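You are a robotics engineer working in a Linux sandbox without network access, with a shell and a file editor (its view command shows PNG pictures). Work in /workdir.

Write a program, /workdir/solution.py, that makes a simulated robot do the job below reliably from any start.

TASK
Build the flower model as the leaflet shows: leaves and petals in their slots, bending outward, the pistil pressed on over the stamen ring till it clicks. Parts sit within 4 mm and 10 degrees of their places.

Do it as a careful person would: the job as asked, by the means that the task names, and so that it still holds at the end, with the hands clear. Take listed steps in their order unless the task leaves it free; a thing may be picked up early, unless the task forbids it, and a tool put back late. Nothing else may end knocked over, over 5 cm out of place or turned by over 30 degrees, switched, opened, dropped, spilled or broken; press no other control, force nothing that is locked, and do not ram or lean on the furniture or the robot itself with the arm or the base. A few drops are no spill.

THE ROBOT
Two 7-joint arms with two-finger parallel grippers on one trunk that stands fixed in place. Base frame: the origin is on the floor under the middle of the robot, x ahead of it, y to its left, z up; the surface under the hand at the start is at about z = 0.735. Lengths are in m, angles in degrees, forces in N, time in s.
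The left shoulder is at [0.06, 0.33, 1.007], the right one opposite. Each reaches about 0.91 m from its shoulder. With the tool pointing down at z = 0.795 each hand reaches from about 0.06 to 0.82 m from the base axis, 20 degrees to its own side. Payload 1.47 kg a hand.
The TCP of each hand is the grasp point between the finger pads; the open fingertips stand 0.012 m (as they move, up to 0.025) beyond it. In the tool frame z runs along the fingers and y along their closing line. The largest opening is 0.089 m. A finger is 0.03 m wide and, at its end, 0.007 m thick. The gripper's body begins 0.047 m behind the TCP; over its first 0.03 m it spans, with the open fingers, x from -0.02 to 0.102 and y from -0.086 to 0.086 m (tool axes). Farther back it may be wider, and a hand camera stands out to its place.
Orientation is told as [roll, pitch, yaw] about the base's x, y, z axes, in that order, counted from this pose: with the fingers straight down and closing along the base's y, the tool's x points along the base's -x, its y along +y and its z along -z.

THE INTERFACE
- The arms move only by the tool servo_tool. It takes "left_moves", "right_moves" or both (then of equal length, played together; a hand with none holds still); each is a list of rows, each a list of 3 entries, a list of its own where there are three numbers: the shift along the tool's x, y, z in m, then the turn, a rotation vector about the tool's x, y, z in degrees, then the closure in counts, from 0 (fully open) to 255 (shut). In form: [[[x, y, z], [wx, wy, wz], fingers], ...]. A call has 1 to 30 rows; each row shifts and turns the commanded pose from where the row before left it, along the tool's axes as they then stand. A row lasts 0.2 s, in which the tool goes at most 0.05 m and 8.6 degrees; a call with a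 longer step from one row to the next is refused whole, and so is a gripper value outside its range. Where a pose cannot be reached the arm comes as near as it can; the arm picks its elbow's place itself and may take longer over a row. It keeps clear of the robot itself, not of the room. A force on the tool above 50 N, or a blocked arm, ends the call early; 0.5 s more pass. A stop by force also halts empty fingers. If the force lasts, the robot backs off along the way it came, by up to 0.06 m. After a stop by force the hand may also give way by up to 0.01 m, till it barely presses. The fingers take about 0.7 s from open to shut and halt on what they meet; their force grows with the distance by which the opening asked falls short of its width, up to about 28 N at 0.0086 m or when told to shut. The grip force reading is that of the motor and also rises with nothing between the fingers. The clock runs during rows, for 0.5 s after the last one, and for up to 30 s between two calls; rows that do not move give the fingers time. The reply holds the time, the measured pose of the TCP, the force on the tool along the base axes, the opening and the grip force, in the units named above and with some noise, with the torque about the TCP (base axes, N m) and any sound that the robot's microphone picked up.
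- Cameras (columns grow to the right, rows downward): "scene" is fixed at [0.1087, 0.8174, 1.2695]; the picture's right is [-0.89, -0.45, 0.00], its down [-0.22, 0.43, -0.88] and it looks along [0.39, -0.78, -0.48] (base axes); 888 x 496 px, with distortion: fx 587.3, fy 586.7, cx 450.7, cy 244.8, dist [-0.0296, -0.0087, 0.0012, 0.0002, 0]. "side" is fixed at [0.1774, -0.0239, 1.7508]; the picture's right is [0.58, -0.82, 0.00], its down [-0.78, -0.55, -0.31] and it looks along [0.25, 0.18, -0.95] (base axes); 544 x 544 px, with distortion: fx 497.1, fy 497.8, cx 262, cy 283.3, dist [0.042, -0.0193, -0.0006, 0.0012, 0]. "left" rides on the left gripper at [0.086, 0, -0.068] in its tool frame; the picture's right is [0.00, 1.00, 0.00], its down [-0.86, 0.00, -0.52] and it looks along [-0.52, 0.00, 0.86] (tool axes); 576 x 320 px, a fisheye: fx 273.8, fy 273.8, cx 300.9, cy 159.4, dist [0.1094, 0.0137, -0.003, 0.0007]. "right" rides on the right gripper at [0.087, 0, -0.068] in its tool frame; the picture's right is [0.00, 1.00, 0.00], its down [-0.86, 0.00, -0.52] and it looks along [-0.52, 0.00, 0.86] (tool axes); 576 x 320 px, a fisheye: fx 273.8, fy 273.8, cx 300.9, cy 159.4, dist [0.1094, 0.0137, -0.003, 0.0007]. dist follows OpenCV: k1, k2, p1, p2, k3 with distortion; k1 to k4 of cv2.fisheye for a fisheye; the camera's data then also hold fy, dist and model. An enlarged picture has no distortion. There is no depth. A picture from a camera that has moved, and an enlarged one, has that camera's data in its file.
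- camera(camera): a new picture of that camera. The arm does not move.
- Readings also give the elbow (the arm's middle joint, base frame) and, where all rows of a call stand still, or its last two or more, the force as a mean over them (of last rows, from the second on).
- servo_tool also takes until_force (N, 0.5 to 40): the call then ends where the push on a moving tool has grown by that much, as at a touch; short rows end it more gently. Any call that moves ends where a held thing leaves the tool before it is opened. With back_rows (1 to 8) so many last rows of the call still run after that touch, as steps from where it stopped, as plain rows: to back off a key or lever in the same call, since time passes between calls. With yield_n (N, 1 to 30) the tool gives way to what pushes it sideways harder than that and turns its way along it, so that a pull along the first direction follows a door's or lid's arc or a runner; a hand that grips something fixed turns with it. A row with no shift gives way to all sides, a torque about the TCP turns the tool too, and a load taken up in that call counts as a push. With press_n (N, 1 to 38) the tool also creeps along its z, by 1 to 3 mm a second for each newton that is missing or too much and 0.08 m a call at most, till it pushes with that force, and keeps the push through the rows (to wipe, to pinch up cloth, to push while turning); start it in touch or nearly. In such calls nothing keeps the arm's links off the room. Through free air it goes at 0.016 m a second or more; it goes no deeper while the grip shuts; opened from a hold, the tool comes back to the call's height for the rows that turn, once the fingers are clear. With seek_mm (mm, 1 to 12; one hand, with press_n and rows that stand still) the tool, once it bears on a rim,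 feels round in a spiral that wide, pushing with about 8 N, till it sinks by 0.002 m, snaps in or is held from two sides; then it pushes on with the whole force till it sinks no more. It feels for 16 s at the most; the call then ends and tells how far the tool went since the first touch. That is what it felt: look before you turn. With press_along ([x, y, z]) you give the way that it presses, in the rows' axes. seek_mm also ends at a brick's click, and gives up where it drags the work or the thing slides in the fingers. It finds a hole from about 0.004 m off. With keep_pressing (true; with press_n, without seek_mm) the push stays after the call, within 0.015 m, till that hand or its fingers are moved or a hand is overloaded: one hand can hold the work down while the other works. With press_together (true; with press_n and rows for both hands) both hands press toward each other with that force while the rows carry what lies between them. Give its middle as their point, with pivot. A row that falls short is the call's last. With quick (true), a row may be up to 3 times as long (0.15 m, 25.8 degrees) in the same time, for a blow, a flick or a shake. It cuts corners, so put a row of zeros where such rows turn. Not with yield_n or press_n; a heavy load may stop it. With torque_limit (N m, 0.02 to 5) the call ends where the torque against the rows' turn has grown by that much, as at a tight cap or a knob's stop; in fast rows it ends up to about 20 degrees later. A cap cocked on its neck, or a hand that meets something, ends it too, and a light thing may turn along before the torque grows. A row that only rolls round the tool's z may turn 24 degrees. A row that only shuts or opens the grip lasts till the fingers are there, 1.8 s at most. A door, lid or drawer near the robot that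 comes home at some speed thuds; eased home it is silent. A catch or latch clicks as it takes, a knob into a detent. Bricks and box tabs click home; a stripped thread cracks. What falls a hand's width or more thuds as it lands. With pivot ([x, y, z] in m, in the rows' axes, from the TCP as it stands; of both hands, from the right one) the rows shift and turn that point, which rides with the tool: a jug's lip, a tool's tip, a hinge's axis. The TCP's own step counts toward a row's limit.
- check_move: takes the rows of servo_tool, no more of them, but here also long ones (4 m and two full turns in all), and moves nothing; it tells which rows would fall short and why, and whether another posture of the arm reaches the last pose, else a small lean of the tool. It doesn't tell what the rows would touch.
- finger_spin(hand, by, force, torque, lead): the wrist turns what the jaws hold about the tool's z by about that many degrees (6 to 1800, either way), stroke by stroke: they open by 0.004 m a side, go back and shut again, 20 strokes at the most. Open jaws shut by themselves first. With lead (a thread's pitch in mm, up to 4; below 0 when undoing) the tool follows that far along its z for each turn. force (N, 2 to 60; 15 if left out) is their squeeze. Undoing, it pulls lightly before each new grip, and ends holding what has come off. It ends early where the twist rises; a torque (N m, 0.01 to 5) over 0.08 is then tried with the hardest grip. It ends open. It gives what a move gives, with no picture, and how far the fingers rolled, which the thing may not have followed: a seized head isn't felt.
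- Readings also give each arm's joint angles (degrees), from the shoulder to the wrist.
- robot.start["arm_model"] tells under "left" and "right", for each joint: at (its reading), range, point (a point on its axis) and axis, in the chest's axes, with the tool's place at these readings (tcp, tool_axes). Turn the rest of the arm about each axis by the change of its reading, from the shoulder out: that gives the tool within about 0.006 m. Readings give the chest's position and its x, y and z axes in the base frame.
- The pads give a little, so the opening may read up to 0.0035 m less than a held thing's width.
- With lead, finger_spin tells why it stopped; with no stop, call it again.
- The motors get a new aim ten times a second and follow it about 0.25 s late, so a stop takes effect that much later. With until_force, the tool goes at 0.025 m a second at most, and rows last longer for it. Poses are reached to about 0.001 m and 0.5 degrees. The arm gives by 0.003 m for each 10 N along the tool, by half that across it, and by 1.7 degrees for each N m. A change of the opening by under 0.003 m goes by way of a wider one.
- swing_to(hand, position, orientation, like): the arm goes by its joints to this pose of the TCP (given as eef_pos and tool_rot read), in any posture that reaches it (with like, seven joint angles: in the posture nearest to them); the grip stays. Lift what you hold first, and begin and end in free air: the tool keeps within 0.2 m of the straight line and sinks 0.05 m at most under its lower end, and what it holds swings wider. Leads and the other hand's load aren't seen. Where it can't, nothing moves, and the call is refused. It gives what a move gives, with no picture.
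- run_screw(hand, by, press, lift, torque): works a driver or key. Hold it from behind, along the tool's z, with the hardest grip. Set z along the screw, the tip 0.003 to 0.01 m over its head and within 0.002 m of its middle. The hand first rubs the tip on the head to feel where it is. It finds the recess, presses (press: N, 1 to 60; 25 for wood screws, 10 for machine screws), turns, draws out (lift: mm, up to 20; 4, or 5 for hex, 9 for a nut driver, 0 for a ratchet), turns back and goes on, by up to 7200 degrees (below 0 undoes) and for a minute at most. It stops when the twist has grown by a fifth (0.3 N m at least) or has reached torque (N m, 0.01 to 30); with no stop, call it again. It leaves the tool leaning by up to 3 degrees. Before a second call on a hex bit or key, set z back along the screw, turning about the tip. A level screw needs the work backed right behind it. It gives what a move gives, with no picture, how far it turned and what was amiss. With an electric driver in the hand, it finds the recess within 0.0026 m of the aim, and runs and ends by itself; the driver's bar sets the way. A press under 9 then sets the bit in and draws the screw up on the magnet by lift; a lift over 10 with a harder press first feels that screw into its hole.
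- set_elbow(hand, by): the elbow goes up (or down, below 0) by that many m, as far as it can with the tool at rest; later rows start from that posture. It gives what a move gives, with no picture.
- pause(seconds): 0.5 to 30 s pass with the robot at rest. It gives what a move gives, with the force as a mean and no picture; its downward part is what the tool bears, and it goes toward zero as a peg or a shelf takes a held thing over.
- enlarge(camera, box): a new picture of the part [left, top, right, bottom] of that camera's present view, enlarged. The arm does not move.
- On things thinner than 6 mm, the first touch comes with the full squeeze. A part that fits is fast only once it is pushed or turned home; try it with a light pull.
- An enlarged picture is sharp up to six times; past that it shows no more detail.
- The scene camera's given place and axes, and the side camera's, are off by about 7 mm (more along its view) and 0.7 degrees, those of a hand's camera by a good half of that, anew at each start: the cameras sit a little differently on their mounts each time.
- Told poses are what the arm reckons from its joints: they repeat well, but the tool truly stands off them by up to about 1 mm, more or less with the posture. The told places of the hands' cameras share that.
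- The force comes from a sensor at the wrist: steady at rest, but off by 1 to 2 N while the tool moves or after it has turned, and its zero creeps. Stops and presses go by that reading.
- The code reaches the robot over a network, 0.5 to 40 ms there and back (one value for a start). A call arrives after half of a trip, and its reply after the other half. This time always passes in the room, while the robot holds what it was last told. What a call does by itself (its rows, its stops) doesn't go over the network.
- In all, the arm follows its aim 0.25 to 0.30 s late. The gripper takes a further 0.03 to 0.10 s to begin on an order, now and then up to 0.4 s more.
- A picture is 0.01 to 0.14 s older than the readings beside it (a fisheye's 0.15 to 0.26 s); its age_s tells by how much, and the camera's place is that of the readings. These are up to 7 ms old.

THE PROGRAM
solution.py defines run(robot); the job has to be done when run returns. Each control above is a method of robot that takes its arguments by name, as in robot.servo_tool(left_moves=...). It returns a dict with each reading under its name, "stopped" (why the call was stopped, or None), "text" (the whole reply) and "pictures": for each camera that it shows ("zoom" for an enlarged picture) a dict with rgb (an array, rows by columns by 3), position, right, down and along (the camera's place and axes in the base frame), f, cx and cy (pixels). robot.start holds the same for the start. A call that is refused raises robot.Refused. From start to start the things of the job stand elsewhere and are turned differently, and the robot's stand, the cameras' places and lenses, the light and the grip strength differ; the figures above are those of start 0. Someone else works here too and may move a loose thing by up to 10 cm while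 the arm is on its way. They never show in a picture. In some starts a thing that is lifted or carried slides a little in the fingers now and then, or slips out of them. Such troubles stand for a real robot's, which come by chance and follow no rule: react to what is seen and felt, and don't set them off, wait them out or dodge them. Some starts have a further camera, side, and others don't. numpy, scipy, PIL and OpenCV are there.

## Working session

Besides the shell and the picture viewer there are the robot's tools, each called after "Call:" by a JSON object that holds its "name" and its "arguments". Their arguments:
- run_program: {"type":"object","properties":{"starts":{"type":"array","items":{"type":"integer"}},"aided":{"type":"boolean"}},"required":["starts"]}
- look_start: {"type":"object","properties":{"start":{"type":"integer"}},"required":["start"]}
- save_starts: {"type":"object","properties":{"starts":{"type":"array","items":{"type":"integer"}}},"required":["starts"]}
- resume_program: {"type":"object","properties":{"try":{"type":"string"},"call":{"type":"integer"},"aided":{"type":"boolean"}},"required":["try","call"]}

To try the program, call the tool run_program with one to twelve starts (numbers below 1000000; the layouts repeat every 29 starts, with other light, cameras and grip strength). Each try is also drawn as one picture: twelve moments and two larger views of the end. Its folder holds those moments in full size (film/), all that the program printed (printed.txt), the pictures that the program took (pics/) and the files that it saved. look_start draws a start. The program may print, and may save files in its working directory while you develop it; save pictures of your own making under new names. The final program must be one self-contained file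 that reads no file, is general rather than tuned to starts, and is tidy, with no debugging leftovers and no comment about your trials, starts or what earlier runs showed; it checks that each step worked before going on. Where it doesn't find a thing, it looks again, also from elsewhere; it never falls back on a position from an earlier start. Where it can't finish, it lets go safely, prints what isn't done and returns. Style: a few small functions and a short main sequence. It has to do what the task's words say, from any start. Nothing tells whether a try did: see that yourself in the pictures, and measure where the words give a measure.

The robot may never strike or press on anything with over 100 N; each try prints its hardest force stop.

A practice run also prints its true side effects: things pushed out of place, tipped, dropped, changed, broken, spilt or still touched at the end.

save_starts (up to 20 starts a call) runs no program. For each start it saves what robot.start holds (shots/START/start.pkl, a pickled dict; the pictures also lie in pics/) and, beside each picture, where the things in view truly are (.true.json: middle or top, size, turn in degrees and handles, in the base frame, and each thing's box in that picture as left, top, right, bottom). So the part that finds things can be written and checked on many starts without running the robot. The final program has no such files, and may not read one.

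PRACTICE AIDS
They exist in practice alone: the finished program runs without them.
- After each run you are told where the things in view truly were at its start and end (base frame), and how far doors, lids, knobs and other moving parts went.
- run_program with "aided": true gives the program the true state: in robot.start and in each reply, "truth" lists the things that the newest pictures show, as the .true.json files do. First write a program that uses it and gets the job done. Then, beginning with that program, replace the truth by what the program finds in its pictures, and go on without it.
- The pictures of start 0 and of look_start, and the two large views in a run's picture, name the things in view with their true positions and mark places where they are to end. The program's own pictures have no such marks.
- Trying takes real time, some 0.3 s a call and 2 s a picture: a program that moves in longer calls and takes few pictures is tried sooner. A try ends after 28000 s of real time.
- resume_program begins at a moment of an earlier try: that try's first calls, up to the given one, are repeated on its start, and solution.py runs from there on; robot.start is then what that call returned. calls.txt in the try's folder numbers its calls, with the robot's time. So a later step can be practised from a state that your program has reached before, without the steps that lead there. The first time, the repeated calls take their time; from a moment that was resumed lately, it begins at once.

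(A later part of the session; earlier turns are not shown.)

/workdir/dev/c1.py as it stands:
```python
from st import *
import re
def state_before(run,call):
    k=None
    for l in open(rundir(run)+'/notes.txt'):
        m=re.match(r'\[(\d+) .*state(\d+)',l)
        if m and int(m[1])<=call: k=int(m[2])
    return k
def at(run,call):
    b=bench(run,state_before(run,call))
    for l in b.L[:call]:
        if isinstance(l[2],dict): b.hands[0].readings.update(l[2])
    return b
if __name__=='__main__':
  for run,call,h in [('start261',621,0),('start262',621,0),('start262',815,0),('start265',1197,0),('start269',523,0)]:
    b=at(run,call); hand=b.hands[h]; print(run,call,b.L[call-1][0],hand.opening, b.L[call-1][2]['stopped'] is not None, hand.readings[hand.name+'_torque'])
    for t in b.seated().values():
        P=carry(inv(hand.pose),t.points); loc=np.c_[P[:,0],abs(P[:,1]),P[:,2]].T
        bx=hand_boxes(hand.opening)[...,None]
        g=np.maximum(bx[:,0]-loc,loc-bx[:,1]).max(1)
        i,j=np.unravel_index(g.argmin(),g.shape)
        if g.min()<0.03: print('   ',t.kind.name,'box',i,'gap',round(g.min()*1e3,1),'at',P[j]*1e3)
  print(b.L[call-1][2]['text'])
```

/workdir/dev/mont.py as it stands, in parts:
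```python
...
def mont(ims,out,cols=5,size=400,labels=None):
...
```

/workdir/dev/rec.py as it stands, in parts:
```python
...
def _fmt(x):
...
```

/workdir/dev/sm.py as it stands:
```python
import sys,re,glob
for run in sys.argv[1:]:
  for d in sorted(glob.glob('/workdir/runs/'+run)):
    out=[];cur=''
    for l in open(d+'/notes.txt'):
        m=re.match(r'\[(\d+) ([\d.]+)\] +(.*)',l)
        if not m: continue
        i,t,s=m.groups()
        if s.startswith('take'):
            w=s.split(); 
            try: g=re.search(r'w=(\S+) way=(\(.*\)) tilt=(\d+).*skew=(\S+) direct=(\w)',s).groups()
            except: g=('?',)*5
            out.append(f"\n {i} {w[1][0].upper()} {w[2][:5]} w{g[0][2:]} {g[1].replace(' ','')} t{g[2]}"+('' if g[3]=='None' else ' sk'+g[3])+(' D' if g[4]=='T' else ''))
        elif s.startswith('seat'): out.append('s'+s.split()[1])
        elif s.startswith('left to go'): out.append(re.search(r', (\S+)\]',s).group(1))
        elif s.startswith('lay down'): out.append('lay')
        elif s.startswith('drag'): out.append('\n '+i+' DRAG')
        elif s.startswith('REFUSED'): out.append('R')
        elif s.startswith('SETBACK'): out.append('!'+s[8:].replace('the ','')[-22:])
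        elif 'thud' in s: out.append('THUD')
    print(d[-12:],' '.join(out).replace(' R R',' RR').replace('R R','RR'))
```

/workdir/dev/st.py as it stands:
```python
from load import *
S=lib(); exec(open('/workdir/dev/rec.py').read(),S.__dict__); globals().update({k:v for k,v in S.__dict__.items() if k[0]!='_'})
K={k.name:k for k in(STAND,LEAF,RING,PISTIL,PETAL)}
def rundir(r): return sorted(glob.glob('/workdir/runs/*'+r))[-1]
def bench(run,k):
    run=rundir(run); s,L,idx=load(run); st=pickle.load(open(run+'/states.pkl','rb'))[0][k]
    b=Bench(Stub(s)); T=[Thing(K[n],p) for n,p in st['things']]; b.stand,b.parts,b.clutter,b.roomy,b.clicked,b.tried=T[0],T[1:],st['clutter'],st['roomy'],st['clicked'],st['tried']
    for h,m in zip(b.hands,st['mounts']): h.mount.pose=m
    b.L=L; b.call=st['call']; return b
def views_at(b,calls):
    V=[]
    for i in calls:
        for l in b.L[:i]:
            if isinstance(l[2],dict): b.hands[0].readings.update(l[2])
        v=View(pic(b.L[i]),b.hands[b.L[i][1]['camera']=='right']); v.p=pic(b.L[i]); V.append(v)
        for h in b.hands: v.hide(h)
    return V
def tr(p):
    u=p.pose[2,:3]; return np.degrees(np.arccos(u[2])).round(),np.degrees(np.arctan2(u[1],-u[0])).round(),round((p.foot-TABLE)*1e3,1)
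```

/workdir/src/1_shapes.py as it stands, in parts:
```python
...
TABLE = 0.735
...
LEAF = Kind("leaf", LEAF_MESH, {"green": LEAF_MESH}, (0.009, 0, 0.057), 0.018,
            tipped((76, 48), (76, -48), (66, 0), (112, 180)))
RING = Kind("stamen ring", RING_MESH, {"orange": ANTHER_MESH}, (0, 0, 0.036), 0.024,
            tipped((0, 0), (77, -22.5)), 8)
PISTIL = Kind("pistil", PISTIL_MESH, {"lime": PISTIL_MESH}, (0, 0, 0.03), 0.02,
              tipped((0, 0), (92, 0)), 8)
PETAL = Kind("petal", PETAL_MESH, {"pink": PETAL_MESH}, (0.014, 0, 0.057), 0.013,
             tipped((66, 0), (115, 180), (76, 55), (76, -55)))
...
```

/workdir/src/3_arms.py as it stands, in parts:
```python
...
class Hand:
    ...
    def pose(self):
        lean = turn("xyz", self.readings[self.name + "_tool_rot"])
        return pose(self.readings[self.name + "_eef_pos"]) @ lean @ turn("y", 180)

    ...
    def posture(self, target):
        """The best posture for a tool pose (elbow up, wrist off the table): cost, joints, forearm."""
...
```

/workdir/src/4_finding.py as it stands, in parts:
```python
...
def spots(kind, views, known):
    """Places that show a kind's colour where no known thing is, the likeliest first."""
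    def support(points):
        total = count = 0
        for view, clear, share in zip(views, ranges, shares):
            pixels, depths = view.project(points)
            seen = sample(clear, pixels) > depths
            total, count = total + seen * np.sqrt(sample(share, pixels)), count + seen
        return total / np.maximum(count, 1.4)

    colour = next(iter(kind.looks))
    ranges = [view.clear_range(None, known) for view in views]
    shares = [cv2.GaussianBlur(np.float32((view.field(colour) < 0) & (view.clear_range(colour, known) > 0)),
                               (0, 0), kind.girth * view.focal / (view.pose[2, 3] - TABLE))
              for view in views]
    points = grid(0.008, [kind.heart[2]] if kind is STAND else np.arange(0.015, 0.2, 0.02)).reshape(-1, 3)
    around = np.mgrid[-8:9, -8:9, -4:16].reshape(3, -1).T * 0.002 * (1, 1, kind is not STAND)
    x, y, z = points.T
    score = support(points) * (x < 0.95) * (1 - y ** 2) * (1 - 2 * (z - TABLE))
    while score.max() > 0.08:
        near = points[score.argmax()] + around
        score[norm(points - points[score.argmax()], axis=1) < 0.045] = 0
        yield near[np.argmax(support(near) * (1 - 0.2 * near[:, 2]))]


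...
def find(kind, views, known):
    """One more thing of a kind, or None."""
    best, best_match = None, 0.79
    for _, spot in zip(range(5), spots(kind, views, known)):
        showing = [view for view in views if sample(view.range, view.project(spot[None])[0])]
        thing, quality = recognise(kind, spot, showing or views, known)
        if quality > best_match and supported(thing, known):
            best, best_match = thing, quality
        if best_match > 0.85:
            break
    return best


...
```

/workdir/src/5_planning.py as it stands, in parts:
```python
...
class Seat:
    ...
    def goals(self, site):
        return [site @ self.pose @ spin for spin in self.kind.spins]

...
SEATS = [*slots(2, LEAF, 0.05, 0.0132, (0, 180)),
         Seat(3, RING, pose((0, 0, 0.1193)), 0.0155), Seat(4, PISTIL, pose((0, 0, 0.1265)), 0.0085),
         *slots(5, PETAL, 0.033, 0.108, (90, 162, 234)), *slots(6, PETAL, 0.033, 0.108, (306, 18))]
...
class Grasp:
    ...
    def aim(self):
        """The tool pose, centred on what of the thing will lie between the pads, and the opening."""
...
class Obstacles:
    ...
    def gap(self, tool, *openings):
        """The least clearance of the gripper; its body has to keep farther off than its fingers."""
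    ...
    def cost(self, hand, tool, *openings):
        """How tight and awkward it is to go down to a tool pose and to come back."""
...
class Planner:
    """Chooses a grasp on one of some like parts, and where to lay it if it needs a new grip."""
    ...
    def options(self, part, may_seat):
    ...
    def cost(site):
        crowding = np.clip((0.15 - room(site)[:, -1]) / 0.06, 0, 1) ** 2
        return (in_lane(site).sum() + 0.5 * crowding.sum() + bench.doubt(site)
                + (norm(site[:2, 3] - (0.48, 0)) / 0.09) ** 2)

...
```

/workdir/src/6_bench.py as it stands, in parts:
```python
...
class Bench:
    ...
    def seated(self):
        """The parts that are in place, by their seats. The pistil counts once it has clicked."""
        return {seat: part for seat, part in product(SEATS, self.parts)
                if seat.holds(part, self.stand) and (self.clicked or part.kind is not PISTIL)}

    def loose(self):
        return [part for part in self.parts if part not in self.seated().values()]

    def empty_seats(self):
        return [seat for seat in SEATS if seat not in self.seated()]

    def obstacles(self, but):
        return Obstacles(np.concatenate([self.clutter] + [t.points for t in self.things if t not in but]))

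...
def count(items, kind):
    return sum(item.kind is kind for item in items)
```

```bash
cd /workdir/dev; export OMP_NUM_THREADS=1; cat > l1.py <<'E'
from c1 import *
import time
S.note=lambda *a:None
W=list(product(range(-175, 180, 10), (0, 180), (-7, 0, 7), (5, 10)))
for run,call in [(a.split(',')[0],int(a.split(',')[1])) for a in sys.argv[1:]]:
    b=at(run,call); seats=[s for s in b.empty_seats() if s.step==b.empty_seats()[0].step]; parts=[p for p in b.loose() if p.kind is seats[0].kind]
    t0=time.time(); P=Planner(b,parts,[g for s in seats for g in s.goals(b.stand.pose)],[b.stand.pose[:3,3]])
    p=parts[0]; print(run,call,'stand',b.stand.pose[:2,3],'seat',[SEATS.index(s) for s in seats],'part',p.middle,tr(p),'yaw %.0f'%np.degrees(np.arctan2(p.pose[1,2],p.pose[0,2])),'tried',len(b.tried),'%.1fs'%(time.time()-t0))
    for (h,pin),c in P.seating.items():
        if np.isfinite(c).any(): print('   seating',h.name,pin.width,sorted({W[i][:2]:round(float(c[[j for j in range(len(W)) if W[j][:2]==W[i][:2]]].min()),1) for i in np.flatnonzero(c<9)}.items()))
    O=sorted([o for o in P.options(p,True) if o[1].direct],key=lambda o:o[0]); ob=b.obstacles([p])
    for c,g in O[:4]:
        tool,op=replace(g,margin=.0035).aim(); print('     direct %.1f'%c,g.hand.name,S._fmt(g),'post %.1f gap %.1f cost %.1f'%(g.hand.posture(tool)[0],ob.gap(tool,op)*1e3,ob.cost(g.hand,tool,op)))
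    print('    onward',{pin.width:round(float(o.min()),1) for pin,o in P.onward.items()})
E
python l1.py start265,527 start265,623 start265,815 start267,1005 start267,1128 start267,1293
```

```text
start265 527 stand [0.45 0.06] seat [1] part [0.39 0.29 0.73] (np.float64(67.0), np.float64(-0.0), np.float64(-4.6)) yaw 31 tried 8 1.4s
   seating left 0.007 [((-65, 0), 1.9), ((-65, 180), 1.8), ((-55, 0), 1.8), ((-55, 180), 1.8), ((-45, 0), 1.9), ((-45, 180), 1.7), ((-35, 0), 1.8), ((-35, 180), 1.6), ((-25, 0), 1.6), ((-25, 180), 1.6), ((-15, 0), 0.9), ((-15, 180), 0.9), ((-5, 0), 0.8), ((-5, 180), 0.8), ((5, 0), 0.4), ((5, 180), 0.5), ((15, 0), 0.3), ((15, 180), 0.5), ((25, 0), 0.3), ((25, 180), 0.6), ((35, 0), 0.5), ((35, 180), 0.9), ((45, 0), 1.0), ((45, 180), 1.5), ((55, 0), 1.4), ((55, 180), 1.9), ((65, 0), 1.7), ((65, 180), 2.3)]
   seating right 0.007 [((-35, 0), 2.1), ((-35, 180), 1.4), ((-25, 0), 1.3), ((-25, 180), 0.9), ((-15, 0), 0.8), ((-15, 180), 0.5), ((-5, 0), 0.5), ((-5, 180), 0.3), ((5, 0), 0.4), ((5, 180), 0.3), ((15, 0), 0.4), ((15, 180), 0.4), ((25, 0), 0.4), ((25, 180), 0.4), ((35, 0), 0.6), ((35, 180), 0.6), ((45, 0), 0.8), ((45, 180), 0.8), ((55, 0), 1.0), ((55, 180), 1.0), ((65, 0), 1.3), ((65, 180), 1.4)]
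   seating left 0.037 [((-15, 0), 0.8), ((-15, 180), 0.8), ((-5, 0), 0.0), ((-5, 180), 0.0), ((5, 0), 0.0), ((5, 180), 0.0), ((15, 0), 0.1), ((15, 180), 0.1), ((25, 0), 0.5), ((25, 180), 0.5), ((35, 0), 0.8), ((35, 180), 0.8), ((45, 0), 1.0), ((45, 180), 0.9), ((55, 0), 1.1), ((55, 180), 1.1)]
   seating right 0.037 [((-15, 0), 0.8), ((-15, 180), 0.8), ((-5, 0), 0.0), ((-5, 180), 0.0), ((5, 0), 0.0), ((5, 180), 0.0), ((15, 0), 0.1), ((15, 180), 0.1), ((25, 0), 0.2), ((25, 180), 0.2), ((35, 0), 0.3), ((35, 180), 0.3), ((45, 0), 0.5), ((45, 180), 0.5), ((55, 0), 0.7), ((55, 180), 0.7)]
    onward {0.007: 2.0, 0.037: 0.7, 0.014: 5.0}
start265 623 stand [0.45 0.06] seat [1] part [ 0.64 -0.07  0.73] (np.float64(66.0), np.float64(1.0), np.float64(-4.6)) yaw 150 tried 14 1.4s
   seating left 0.007 [((-65, 0), 1.9), ((-65, 180), 1.8), ((-55, 0), 1.7), ((-55, 180), 1.7), ((-45, 0), 1.9), ((-45, 180), 1.7), ((-35, 0), 1.8), ((-35, 180), 1.6), ((-25, 0), 1.6), ((-25, 180), 1.6), ((-15, 0), 0.9), ((-15, 180), 0.9), ((-5, 0), 0.8), ((-5, 180), 0.8), ((5, 0), 0.4), ((5, 180), 0.5), ((15, 0), 0.3), ((15, 180), 0.5), ((25, 0), 0.3), ((25, 180), 0.6), ((35, 0), 0.5), ((35, 180), 0.9), ((45, 0), 1.0), ((45, 180), 1.5), ((55, 0), 1.4), ((55, 180), 1.9), ((65, 0), 1.7), ((65, 180), 2.3)]
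   seating right 0.007 [((-35, 0), 2.1), ((-35, 180), 1.4), ((-25, 0), 1.3), ((-25, 180), 0.9), ((-15, 0), 0.8), ((-15, 180), 0.5), ((-5, 0), 0.5), ((-5, 180), 0.3), ((5, 0), 0.4), ((5, 180), 0.3), ((15, 0), 0.4), ((15, 180), 0.4), ((25, 0), 0.4), ((25, 180), 0.4), ((35, 0), 0.6), ((35, 180), 0.6), ((45, 0), 0.8), ((45, 180), 0.8), ((55, 0), 1.0), ((55, 180), 1.0), ((65, 0), 1.3), ((65, 180), 1.4)]
   seating left 0.037 [((-15, 0), 0.8), ((-15, 180), 0.8), ((-5, 0), 0.0), ((-5, 180), 0.0), ((5, 0), 0.0), ((5, 180), 0.0), ((15, 0), 0.1), ((15, 180), 0.1), ((25, 0), 0.5), ((25, 180), 0.5), ((35, 0), 0.8), ((35, 180), 0.8), ((45, 0), 1.0), ((45, 180), 0.9), ((55, 0), 1.2), ((55, 180), 1.1)]
   seating right 0.037 [((-15, 0), 0.8), ((-15, 180), 0.8), ((-5, 0), 0.0), ((-5, 180), 0.0), ((5, 0), 0.0), ((5, 180), 0.0), ((15, 0), 0.1), ((15, 180), 0.1), ((25, 0), 0.2), ((25, 180), 0.2), ((35, 0), 0.3), ((35, 180), 0.3), ((45, 0), 0.5), ((45, 180), 0.5), ((55, 0), 0.7), ((55, 180), 0.7)]
    onward {0.007: 2.0, 0.037: 0.7, 0.014: 5.0}
start265 815 stand [0.45 0.06] seat [1] part [ 0.43 -0.28  0.74] (np.float64(66.0), np.float64(1.0), np.float64(-1.5)) yaw 120 tried 26 1.3s
   seating left 0.007 [((-65, 0), 1.9), ((-65, 180), 1.8), ((-55, 0), 1.7), ((-55, 180), 1.7), ((-45, 0), 1.9), ((-45, 180), 1.7), ((-35, 0), 1.8), ((-35, 180), 1.6), ((-25, 0), 1.6), ((-25, 180), 1.6), ((-15, 0), 0.9), ((-15, 180), 0.9), ((-5, 0), 0.8), ((-5, 180), 0.8), ((5, 0), 0.4), ((5, 180), 0.5), ((15, 0), 0.3), ((15, 180), 0.5), ((25, 0), 0.3), ((25, 180), 0.6), ((35, 0), 0.5), ((35, 180), 0.9), ((45, 0), 1.0), ((45, 180), 1.5), ((55, 0), 1.4), ((55, 180), 1.9), ((65, 0), 1.7), ((65, 180), 2.3)]
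   seating right 0.007 [((-35, 0), 2.1), ((-35, 180), 1.4), ((-25, 0), 1.3), ((-25, 180), 0.9), ((-15, 0), 0.8), ((-15, 180), 0.5), ((-5, 0), 0.5), ((-5, 180), 0.3), ((5, 0), 0.4), ((5, 180), 0.3), ((15, 0), 0.4), ((15, 180), 0.4), ((25, 0), 0.4), ((25, 180), 0.4), ((35, 0), 0.6), ((35, 180), 0.6), ((45, 0), 0.8), ((45, 180), 0.8), ((55, 0), 1.0), ((55, 180), 1.0), ((65, 0), 1.3), ((65, 180), 1.4)]
   seating left 0.037 [((-15, 0), 0.8), ((-15, 180), 0.8), ((-5, 0), 0.0), ((-5, 180), 0.0), ((5, 0), 0.0), ((5, 180), 0.0), ((15, 0), 0.1), ((15, 180), 0.1), ((25, 0), 0.5), ((25, 180), 0.5), ((35, 0), 0.8), ((35, 180), 0.8), ((45, 0), 1.0), ((45, 180), 0.9), ((55, 0), 1.1), ((55, 180), 1.1)]
   seating right 0.037 [((-15, 0), 0.8), ((-15, 180), 0.8), ((-5, 0), 0.0), ((-5, 180), 0.0), ((5, 0), 0.0), ((5, 180), 0.0), ((15, 0), 0.1), ((15, 180), 0.1), ((25, 0), 0.2), ((25, 180), 0.2), ((35, 0), 0.3), ((35, 180), 0.3), ((45, 0), 0.5), ((45, 180), 0.5), ((55, 0), 0.7), ((55, 180), 0.7)]
     direct 1.2 right w=0.037 way=(-5, 180, 0, 5) tilt=61 open=0.059 skew=None direct=True post 0.4 gap 15.0 cost 0.4
    onward {0.007: 2.0, 0.037: 0.7, 0.014: 5.0}
start267 1005 stand [ 0.41 -0.03] seat [7] part [ 0.4  -0.28  0.74] (np.float64(66.0), np.float64(1.0), np.float64(0.9)) yaw -151 tried 3 1.1s
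   seating left 0.051 [((-55, 0), 4.6), ((-45, 0), 3.5), ((-35, 0), 3.1), ((-35, 180), 2.5), ((-25, 0), 2.9), ((-25, 180), 2.3), ((-15, 0), 2.8), ((-15, 180), 2.2), ((-5, 0), 2.6), ((-5, 180), 2.2), ((5, 0), 2.5), ((5, 180), 2.2), ((15, 0), 2.4), ((15, 180), 2.2), ((25, 0), 1.8), ((25, 180), 1.8), ((35, 0), 1.7), ((35, 180), 1.7), ((45, 0), 1.9), ((45, 180), 1.9), ((55, 0), 2.2), ((55, 180), 2.2), ((65, 0), 2.9), ((65, 180), 2.7)]
   seating right 0.051 [((-55, 0), 2.6), ((-45, 0), 2.5), ((-35, 0), 2.4), ((-35, 180), 2.4), ((-25, 0), 2.3), ((-25, 180), 2.3), ((-15, 0), 2.2), ((-15, 180), 2.2), ((-5, 0), 2.2), ((-5, 180), 2.2), ((5, 0), 2.2), ((5, 180), 2.2), ((15, 0), 2.2), ((15, 180), 2.2), ((25, 0), 1.8), ((25, 180), 1.8), ((35, 0), 1.6), ((35, 180), 1.6), ((45, 0), 1.6), ((45, 180), 1.6), ((55, 0), 1.8), ((55, 180), 1.8), ((65, 0), 2.0), ((65, 180), 2.0)]
   seating left 0.007 [((-55, 0), 0.8), ((-55, 180), 0.6), ((-45, 0), 0.7), ((-45, 180), 0.5), ((-35, 0), 0.6), ((-35, 180), 0.5), ((-25, 0), 0.7), ((-25, 180), 0.6), ((-15, 0), 0.8), ((-15, 180), 0.7), ((-5, 0), 0.8), ((-5, 180), 0.8), ((5, 0), 0.8), ((5, 180), 0.8), ((15, 0), 0.8), ((15, 180), 0.8), ((25, 0), 0.8), ((25, 180), 0.9), ((35, 0), 0.7), ((35, 180), 0.8), ((45, 0), 0.7), ((45, 180), 0.8)]
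   seating right 0.007 [((-25, 0), 1.2), ((-25, 180), 1.2), ((-15, 0), 1.0), ((-15, 180), 1.0), ((-5, 0), 0.8), ((-5, 180), 0.8), ((5, 0), 0.5), ((5, 180), 0.5), ((15, 0), 0.4), ((15, 180), 0.4), ((25, 0), 0.4), ((25, 180), 0.4), ((35, 0), 0.5), ((35, 180), 0.5), ((45, 0), 1.0), ((45, 180), 1.0)]
     direct 3.8 right w=0.051 way=(-45, 0, 7, 10) tilt=21 open=0.073 skew=None direct=True post 0.4 gap 15.0 cost 0.4
     direct 4.1 right w=0.051 way=(-55, 0, 7, 5) tilt=11 open=0.073 skew=None direct=True post 0.4 gap 15.0 cost 0.4
     direct 4.3 right w=0.051 way=(-45, 0, 7, 5) tilt=21 open=0.073 skew=None direct=True post 0.4 gap 15.0 cost 0.4
     direct 4.4 right w=0.051 way=(-35, 0, 7, 5) tilt=31 open=0.073 skew=None direct=True post 0.7 gap 15.0 cost 0.7
    onward {0.051: 2.8, 0.007: 1.9, 0.014: 5.0}
start267 1128 stand [ 0.41 -0.03] seat [7] part [0.37 0.16 0.74] (np.float64(65.0), np.float64(2.0), np.float64(-2.5)) yaw 95 tried 11 1.2s
   seating left 0.051 [((-55, 0), 4.8), ((-45, 0), 3.6), ((-35, 0), 3.3), ((-35, 180), 2.7), ((-25, 0), 3.1), ((-25, 180), 2.4), ((-15, 0), 2.9), ((-15, 180), 2.4), ((-5, 0), 2.8), ((-5, 180), 2.4), ((5, 0), 2.7), ((5, 180), 2.4), ((15, 0), 2.5), ((15, 180), 2.3), ((25, 0), 1.7), ((25, 180), 1.7), ((35, 0), 1.6), ((35, 180), 1.6), ((45, 0), 1.8), ((45, 180), 1.8), ((55, 0), 2.1), ((55, 180), 2.1), ((65, 0), 2.8), ((65, 180), 2.7)]
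   seating right 0.051 [((-55, 0), 2.8), ((-45, 0), 2.7), ((-35, 0), 2.6), ((-35, 180), 2.6), ((-25, 0), 2.4), ((-25, 180), 2.4), ((-15, 0), 2.4), ((-15, 180), 2.4), ((-5, 0), 2.4), ((-5, 180), 2.4), ((5, 0), 2.4), ((5, 180), 2.4), ((15, 0), 2.4), ((15, 180), 2.4), ((25, 0), 1.7), ((25, 180), 1.7), ((35, 0), 1.5), ((35, 180), 1.5), ((45, 0), 1.5), ((45, 180), 1.5), ((55, 0), 1.7), ((55, 180), 1.7), ((65, 0), 1.9), ((65, 180), 1.9)]
   seating left 0.007 [((-55, 0), 0.8), ((-55, 180), 0.6), ((-45, 0), 0.7), ((-45, 180), 0.5), ((-35, 0), 0.6), ((-35, 180), 0.5), ((-25, 0), 0.7), ((-25, 180), 0.6), ((-15, 0), 0.8), ((-15, 180), 0.7), ((-5, 0), 0.8), ((-5, 180), 0.8), ((5, 0), 0.8), ((5, 180), 0.8), ((15, 0), 0.8), ((15, 180), 0.8), ((25, 0), 0.8), ((25, 180), 0.9), ((35, 0), 0.7), ((35, 180), 0.8), ((45, 0), 0.7), ((45, 180), 0.8)]
   seating right 0.007 [((-25, 0), 1.2), ((-25, 180), 1.2), ((-15, 0), 1.0), ((-15, 180), 1.0), ((-5, 0), 0.8), ((-5, 180), 0.8), ((5, 0), 0.5), ((5, 180), 0.5), ((15, 0), 0.4), ((15, 180), 0.4), ((25, 0), 0.4), ((25, 180), 0.4), ((35, 0), 0.5), ((35, 180), 0.5), ((45, 0), 1.0), ((45, 180), 1.0)]
     direct 4.0 left w=0.051 way=(-5, 180, 7, 5) tilt=60 open=0.073 skew=None direct=True post 0.5 gap 15.0 cost 0.5
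     direct 5.0 left w=0.051 way=(-45, 0, 7, 5) tilt=20 open=0.073 skew=None direct=True post 0.2 gap 15.0 cost 0.2
     direct 5.9 left w=0.051 way=(-55, 0, 7, 5) tilt=10 open=0.073 skew=None direct=True post 0.2 gap 15.0 cost 0.2
    onward {0.051: 2.9, 0.007: 1.9, 0.014: 5.0}
start267 1293 stand [ 0.41 -0.03] seat [7] part [0.41 0.25 0.74] (np.float64(66.0), np.float64(1.0), np.float64(-2.6)) yaw -2 tried 21 1.1s
   seating left 0.051 [((-55, 0), 4.7), ((-45, 0), 3.5), ((-35, 0), 3.2), ((-35, 180), 2.6), ((-25, 0), 3.0), ((-25, 180), 2.4), ((-15, 0), 2.8), ((-15, 180), 2.3), ((-5, 0), 2.7), ((-5, 180), 2.3), ((5, 0), 2.6), ((5, 180), 2.3), ((15, 0), 2.5), ((15, 180), 2.3), ((25, 0), 1.8), ((25, 180), 1.7), ((35, 0), 1.6), ((35, 180), 1.6), ((45, 0), 1.9), ((45, 180), 1.9), ((55, 0), 2.2), ((55, 180), 2.2), ((65, 0), 2.9), ((65, 180), 2.7)]
   seating right 0.051 [((-55, 0), 2.7), ((-45, 0), 2.6), ((-35, 0), 2.5), ((-35, 180), 2.5), ((-25, 0), 2.3), ((-25, 180), 2.3), ((-15, 0), 2.3), ((-15, 180), 2.3), ((-5, 0), 2.3), ((-5, 180), 2.3), ((5, 0), 2.3), ((5, 180), 2.3), ((15, 0), 2.3), ((15, 180), 2.3), ((25, 0), 1.8), ((25, 180), 1.8), ((35, 0), 1.6), ((35, 180), 1.6), ((45, 0), 1.6), ((45, 180), 1.6), ((55, 0), 1.7), ((55, 180), 1.7), ((65, 0), 2.0), ((65, 180), 2.0)]
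   seating left 0.007 [((-55, 0), 0.8), ((-55, 180), 0.6), ((-45, 0), 0.7), ((-45, 180), 0.5), ((-35, 0), 0.6), ((-35, 180), 0.5), ((-25, 0), 0.7), ((-25, 180), 0.6), ((-15, 0), 0.8), ((-15, 180), 0.7), ((-5, 0), 0.8), ((-5, 180), 0.8), ((5, 0), 0.8), ((5, 180), 0.8), ((15, 0), 0.8), ((15, 180), 0.8), ((25, 0), 0.8), ((25, 180), 0.9), ((35, 0), 0.7), ((35, 180), 0.8), ((45, 0), 0.7), ((45, 180), 0.8)]
   seating right 0.007 [((-25, 0), 1.2), ((-25, 180), 1.2), ((-15, 0), 1.0), ((-15, 180), 1.0), ((-5, 0), 0.8), ((-5, 180), 0.8), ((5, 0), 0.5), ((5, 180), 0.5), ((15, 0), 0.4), ((15, 180), 0.4), ((25, 0), 0.4), ((25, 180), 0.4), ((35, 0), 0.5), ((35, 180), 0.5), ((45, 0), 1.0), ((45, 180), 1.0)]
     direct 3.5 left w=0.051 way=(-5, 180, 7, 5) tilt=61 open=0.073 skew=None direct=True post 0.4 gap 9.2 cost 0.4
     direct 4.4 left w=0.051 way=(-45, 0, 7, 5) tilt=21 open=0.073 skew=None direct=True post 0.0 gap 15.0 cost 0.0
     direct 5.4 left w=0.051 way=(-55, 0, 7, 5) tilt=11 open=0.073 skew=None direct=True post 0.0 gap 15.0 cost 0.0
    onward {0.051: 2.8, 0.007: 1.9, 0.014: 5.0}
```

```bash
cd /workdir/dev; export OMP_NUM_THREADS=1; grep -B3 "is in sight" ../runs/012_*/notes.txt | grep -o "start[0-9]*/notes.txt-\[[0-9]* [0-9.]*\] survey.*" | sed 's/survey.*state/ state/' | tr '\n' ' '; cat > sv.py <<'E'
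from c1 import *
S.note=lambda *a:None
def tiles_of(b):
    idx=[i for i in range(b.call) if b.L[i][0]=='enlarge' and b.L[i][1]['box']!=[160,170,440,320]][-8:]
    return idx
Q=[]; rec=S.recognise
def r2(*a):
    o=rec(*a); Q.append((round(o[1],2),np.round(o[0].middle,2).tolist())); return o
S.recognise=r2
if __name__=='__main__':
  for a in sys.argv[1:]:
    run,k=a.split(','); b=bench(run,int(k)); V=views_at(b,tiles_of(b)[:4]); b.parts=list(b.seated().values()); print(a)
    for kind in (PETAL, PISTIL, LEAF, RING):
        for _ in range(count(SEATS, kind) - count(b.parts, kind)):
            Q.clear(); t=find(kind,V,b.things); b.parts+=[t]*(t is not None)
            if kind is LEAF or t is None: print('  ',kind.name,t is not None,Q)
  mont([v.p['rgb']//np.uint8(1+(v.range==0))[...,None] for v in V],'/tmp/a.png',cols=2,size=560)
E
```

```text
start263/notes.txt-[488 976.8]  state11 start263/notes.txt-[503 993.5]  state12 start263/notes.txt-[518 1010.4]  state13 start263/notes.txt-[533 1031.9]  state14 start263/notes.txt-[548 1048.2]  state15 start263/notes.txt-[563 1064.8]  state16 start264/notes.txt-[262 508.6]  state6 start264/notes.txt-[277 523.8]  state7 start264/notes.txt-[429 804.0]  state10 start269/notes.txt-[260 491.2]  state6 start272/notes.txt-[585 1066.7]  state10 
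```

```bash
cd /workdir/dev; export OMP_NUM_THREADS=1; python sv.py start264,10 start269,6 start272,10 start264,6
```

```text
start264,10
   leaf False [(np.float64(0.44), [0.94, -0.16, 0.8]), (np.float64(0.42), [0.61, -0.52, 0.74]), (np.float64(0.41), [0.95, -0.03, 0.79]), (np.float64(0.5), [0.64, -0.53, 0.73]), (np.float64(0.2), [0.73, 0.27, 0.73])]
start269,6
   leaf False [(np.float64(0.67), [0.94, 0.09, 0.93]), (np.float64(0.34), [0.84, -0.13, 0.79]), (np.float64(0.39), [0.86, -0.02, 0.79]), (np.float64(0.44), [0.93, -0.01, 0.92]), (np.float64(0.41), [0.53, -0.52, 0.74])]
start272,10
   leaf False [(np.float64(0.4), [0.98, 0.04, 0.76]), (np.float64(0.32), [0.96, -0.1, 0.79]), (np.float64(0.28), [0.96, -0.25, 0.75]), (np.float64(0.36), [0.87, 0.06, 0.91]), (np.float64(0.34), [0.95, 0.04, 0.83])]
start264,6
   leaf True [(np.float64(0.44), [0.62, -0.52, 0.74]), (np.float64(0.25), [0.72, 0.26, 0.76]), (np.float64(0.95), [0.37, -0.14, 0.74])]
```

```bash
cd /workdir/dev; export OMP_NUM_THREADS=1; python sv.py start272,10 >/dev/null
```

```text
(no output)
```

View /tmp/a.png

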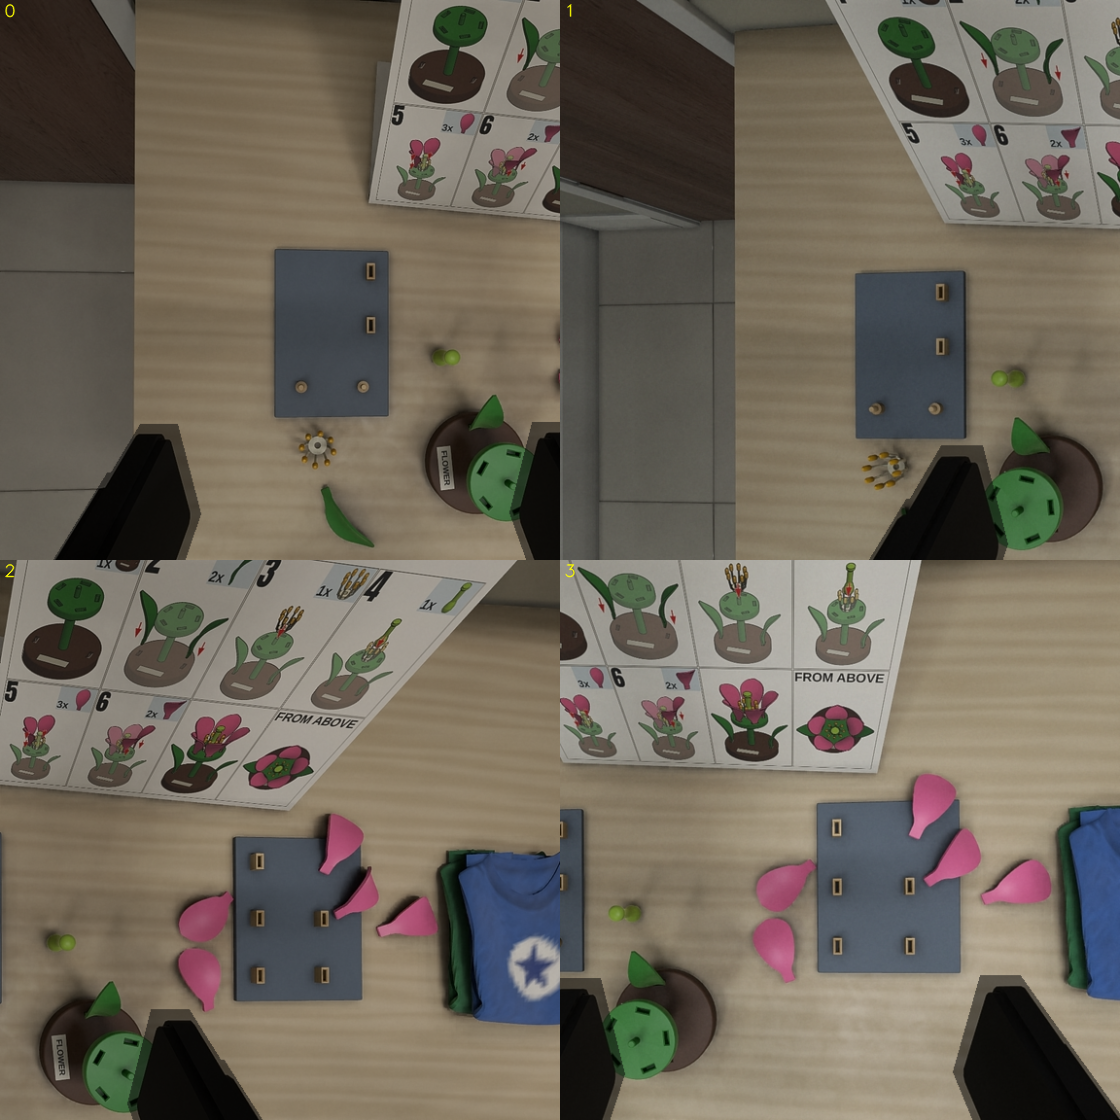

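```bash
cd /workdir; python - <<'E'
p='src/4_finding.py'; s=open(p).read()
s=s.replace('score = support(points) * (x < 0.95) * (1 - y ** 2) * (1 - 2 * (z - TABLE))','score = support(points) * (x < 0.95) * (1 - 2.5 * (x - 0.45) ** 2 - y ** 2) * (1 - 2 * (z - TABLE))')
s=s.replace('zip(range(5), spots','zip(range(8), spots')
open(p,'w').write(s)
E
grep -v "follow\|cost" runs/012_start263/notes.txt | awk -F'[][ ]' '$2>=425 && $2<=492' | cut -c1-210; grep -B7 "SETBACK.*left the tool" runs/012_*/notes.txt | grep -v "follow\|cost\|REFUSED" | sed 's/runs.012_start//;s/.notes.txt//' | cut -c1-170
```

```text
[437 880.0] stand [0.476, 0.031, 0.736] -3.2 0.868
[437 880.0] survey [('petal', [791, -114, 738]), ('petal', [554, -214, 739]), ('petal', [496, -120, 738]), ('petal', [577, -315, 746]), ('petal', [683, -381, 746]), ('pistil', [756, 94, 768]), ('leaf', [385, -1
[437 880.0] take right leaf [0.385, -0.158, 0.739] w=0.007 way=(-55, 180, -7, 5) tilt=44 open=0.040 skew=None direct=True
[442 905.2]    shift [-0.8, 2.2, 2.0] 1.4
[445 912.8]    width 0.007 [0.1, -0.1, 0.7]
[448 918.8] REFUSED swing_to it found no way there; nothing moved
[454 928.6]    seat 0 in hand [1.6, 0.1, 2.6][-1.5, 16.4, 7.8] gap -2.5
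[457 937.9]    hover [0.6, 2.7, 22.6][1.6, -1.4, -2.7]
[459 943.0]    >> stopped in row 12 (right hand): the force on the tool changed by as much as was asked; the commanded pose now lies on the row's line, as far along as 
[459 943.0]    left to go [0.8, -0.3, 12.5] [-0.2, -0.1, 0.6]
[461 943.0]    sits [1.0, 0.9, 12.4][1.1, -0.2, 0.6]
[465 947.0]    hover [1.0, 0.7, 23.9][0.0, -0.6, 0.4]
[467 955.3]    left to go [0.279, -0.952, 0.012] [0.9, -2.0, 2.6]
[469 955.3]    sits [0.9, -1.0, -0.7][0.8, -0.5, 0.7]
[488 976.8] stand [0.475, 0.031, 0.736] -3.3 0.925
[488 976.8] survey [('petal', [788, -113, 740]), ('petal', [494, -119, 739]), ('petal', [553, -213, 741]), ('petal', [576, -314, 747]), ('petal', [683, -380, 748]), ('pistil', [754, 93, 770]), ('stamen ring', [
[488 976.8] SETBACK no leaf is in sight
263-[79 146.9] take left leaf [0.429, 0.288, 0.739] w=0.007 way=(35, 0, 0, 5) tilt=68 open=0.042 skew=None direct=True
263-[84 170.4]    shift [1.2, 0.5, 0.5] 2.3
263-[87 178.0]    width 0.007 [1.3, 0.5, 2.4]
263-[89 183.6]    >> heard: thud, thud, thud, thud
263-[89 183.6]    >> stopped in row 13 (left hand): the held thing left the tool; the commanded pose is now the measured one
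263:[89 183.6] SETBACK stopped in row 13 (left hand): the held thing left the tool
--
266-[400 757.3] take right petal [0.797, -0.075, 0.736] w=0.051 way=(-25, 180, 7, 10) tilt=41 open=0.065 skew=None direct=True
266-[405 775.6]    shift [-0.9, -1.0, 1.7] 2.1
266-[408 783.1]    width 0.051 [0.0, -0.1, -0.2]
266-[410 788.7]    >> heard: thud, thud
266-[410 788.7]    >> stopped in row 13 (right hand): the held thing left the tool; the commanded pose is now the measured one
266:[410 788.7] SETBACK stopped in row 13 (right hand): the held thing left the tool
--
266-[657 1289.9] take left petal [0.36, 0.134, 0.754] w=0.014 way=(175, 180, 7, 10) tilt=67 open=0.032 skew=None direct=False
266-[662 1312.8]    shift [0.072, -0.432, -0.328] 0.779
266-[665 1320.3]    width 0.014 [-0.2, 0.2, 0.0]
266-[665 1320.3] lay down [0.368, 0.214, 0.806]
266-[667 1325.1]    >> stopped in row 9 (left hand): the held thing left the tool; the commanded pose is now the measured one
266:[667 1325.1] SETBACK stopped in row 9 (left hand): the held thing left the tool
--
266-[859 1764.6] take right petal [0.362, -0.176, 0.738] w=0.051 way=(-45, 0, 7, 5) tilt=21 open=0.065 skew=None direct=True
266-[864 1783.7]    shift [-1.3, -1.7, 0.3] 4.2
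266-[867 1791.4]    width 0.051 [0.2, 0.2, -0.2]
266-[869 1796.1]    >> stopped in row 9 (right hand): the held thing left the tool; the commanded pose is now the measured one
266:[869 1796.1] SETBACK stopped in row 9 (right hand): the held thing left the tool
--
267-[423 732.4] take right leaf [0.498, 0.143, 0.753] w=0.014 way=(175, 180, 7, 10) tilt=60 open=0.036 skew=-20 direct=False
267-[428 753.7]    shift [0.056, -0.532, 0.336] 0.316
267-[431 761.0]    width 0.014 [-0.2, -0.3, 0.1]
267-[431 761.0] lay down [0.347, -0.338, 0.82]
267-[432 763.4]    >> stopped in row 10 (right hand): the held thing left the tool; the commanded pose is now the measured one
267:[432 763.4] SETBACK stopped in row 10 (right hand): the held thing left the tool
--
267-[455 801.5]    shift [-0.1, -0.4, 1.5] 1.3
267-[458 808.6]    width 0.016 [-0.1, 0.0, 0.3]
267-[458 808.6] lay down [0.385, -0.3, 0.82]
267-[461 817.0]    >> heard: thud
267-[461 817.0]    >> stopped (right hand): the held thing left the tool; the commanded pose is now the measured one
267:[461 817.0] SETBACK stopped (right hand): the held thing left the tool
--
267-[1069 2004.8] take left petal [0.564, 0.028, 0.737] w=0.051 way=(-75, 180, 0, 10) tilt=9 open=0.065 skew=None direct=False
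267-[1074 2021.1]    shift [0.2, 0.4, 1.3] 1.8
267-[1077 2028.5]    width 0.051 [0.0, -0.3, -0.2]
267-[1077 2028.5] lay down [0.402, 0.26, 0.764]
267-[1078 2030.8]    >> stopped in row 10 (left hand): the held thing left the tool; the commanded pose is now the measured one
267:[1078 2030.8] SETBACK stopped in row 10 (left hand): the held thing left the tool
--
269-[283 538.3]    width 0.006 [0.1, -0.2, 2.6]
269-[291 550.6]    >> heard: thud
269-[291 550.6]    >> stopped (left hand): the held thing left the tool; the commanded pose is now the measured one
269:[291 550.6] SETBACK stopped (left hand): the held thing left the tool
--
271-[399 789.3] take left petal [0.601, 0.289, 0.738] w=0.051 way=(-45, 0, 7, 5) tilt=21 open=0.065 skew=None direct=True
271-[404 809.3]    shift [-0.589, 0.814, -0.57] 3.0
271-[407 817.0]    width 0.051 [-0.2, 0.3, -0.1]
271-[408 819.8]    >> stopped in row 10 (left hand): the held thing left the tool; the commanded pose is now the measured one
271:[408 819.8] SETBACK stopped in row 10 (left hand): the held thing left the tool
```

```bash
cd /workdir; python dev/sm.py 012_start263; grep "survey" runs/012_start263/notes.txt | sed "s/('\(petal\|pistil\|stamen ring\)', \[[-0-9, ]*\]),* *//g" | head -12; grep "lay down\|thud" runs/012_start263/notes.txt; ls runs/012_start263; cd dev; python - <<'E'
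from st import *
for r in range(261,273):
    b=bench('012_start%d'%r,0); print(r,b.roomy[:,0].min(),b.roomy[:,1].min(),b.roomy[:,1].max(),end=' | ')
E
```

```text
012_start263 
 17 R stand w008 (-5,180,0,10) t5 
 47 L leaf w037 (-75,0,7,10) t5 sk0 lay 
 79 L leaf w007 (35,0,0,5) t68 D THUD !: held thing left tool 
 105 L leaf w007 (75,0,7,10) t30 lay 
 137 L leaf w007 (35,0,0,5) t61 D R s0 lay RRRRR THUD !not where it should be 
 188 L leaf w014 (115,0,0,10) t1 lay 
 220 L leaf w014 (175,180,7,10) t61 lay THUD 
 252 L leaf w037 (-5,180,0,10) t63 D s0 10.1 9.2 16.9 25.6 12.7 22.5 lay !leaf does not go in 
 342 L leaf w007 (-65,180,-7,5) t33 D s1 15.8 19.2 lay !not where it should be 
 398 R leaf w007 (-65,0,7,5) t34 D s0 lay ! sits badly in fingers 
 437 R leaf w007 (-55,180,-7,5) t44 D R s0 12.5 0.012 !no leaf is in sight !no leaf is in sight !no leaf is in sight !no leaf is in sight !no leaf is in sight !no leaf is in sight
[17 18.7] survey [('leaf', [635, 121, 744]), ('leaf', [753, -20, 743]), ] seated [] state0
[47 73.9] survey [('leaf', [635, 121, 743]), ('leaf', [753, -20, 741]), ] seated [] state1
[79 146.9] survey [('leaf', [429, 288, 739]), ('leaf', [753, -20, 742]), ] seated [] state2
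[105 197.6] survey [('leaf', [753, -20, 742]), ('leaf', [927, 21, 795]), ] seated [] state3
[137 273.3] survey [('leaf', [342, 161, 740]), ] seated [] state4
[188 368.7] survey [('leaf', [297, 30, 755]), ] seated [] state5
[220 442.6] survey [('leaf', [345, 161, 754]), ] seated [] state6
[252 518.9] survey [('leaf', [345, 153, 739]), ] seated [] state7
[342 674.7] survey [('leaf', [443, 287, 740]), ] seated [] state8
[398 792.7] survey [('leaf', [624, -107, 742]), ] seated [] state9
[437 880.0] survey [('leaf', [385, -158, 739]), ] seated [] state10
[488 976.8] survey [] seated [0] state11
[55 101.3] lay down [0.431, 0.298, 0.769]
[89 183.6]    >> heard: thud, thud, thud, thud
[113 228.7] lay down [0.36, 0.155, 0.771]
[157 330.9] lay down [0.371, 0.178, 0.763]
[168 347.6]    >> heard: thud
[196 397.6] lay down [0.391, 0.162, 0.767]
[228 475.1] lay down [0.328, 0.129, 0.82]
[234 500.1]    >> heard: thud
[317 629.8] lay down [0.446, 0.297, 0.761]
[372 744.4] lay down [0.592, -0.109, 0.766]
[413 836.6] lay down [0.414, -0.14, 0.766]
calls.txt
film
film.png
log.pkl
notes.txt
pics
printed.txt
solution.py
states.pkl
261 0.2840000000000001 -0.6359999999999999 0.4980000000000011 | 262 0.2840000000000001 -0.6149999999999999 0.3510000000000011 | 263 0.3260000000000001 -0.6149999999999999 0.3510000000000011 | 264 0.36800000000000016 -0.6359999999999999 0.3510000000000011 | 265 0.3260000000000001 -0.6359999999999999 0.2880000000000009 | 266 0.3260000000000001 -0.6359999999999999 0.45600000000000107 | 267 0.2840000000000001 -0.6359999999999999 0.4980000000000011 | 268 0.2840000000000001 -0.6359999999999999 0.4980000000000011 | 269 0.2840000000000001 -0.6359999999999999 0.3510000000000011 | 270 0.2840000000000001 -0.6359999999999999 0.561000000000001 | 271 0.3050000000000001 -0.6149999999999999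 0.30900000000000083 | 272 0.2840000000000001 -0.6359999999999999 0.3510000000000011 | 
```

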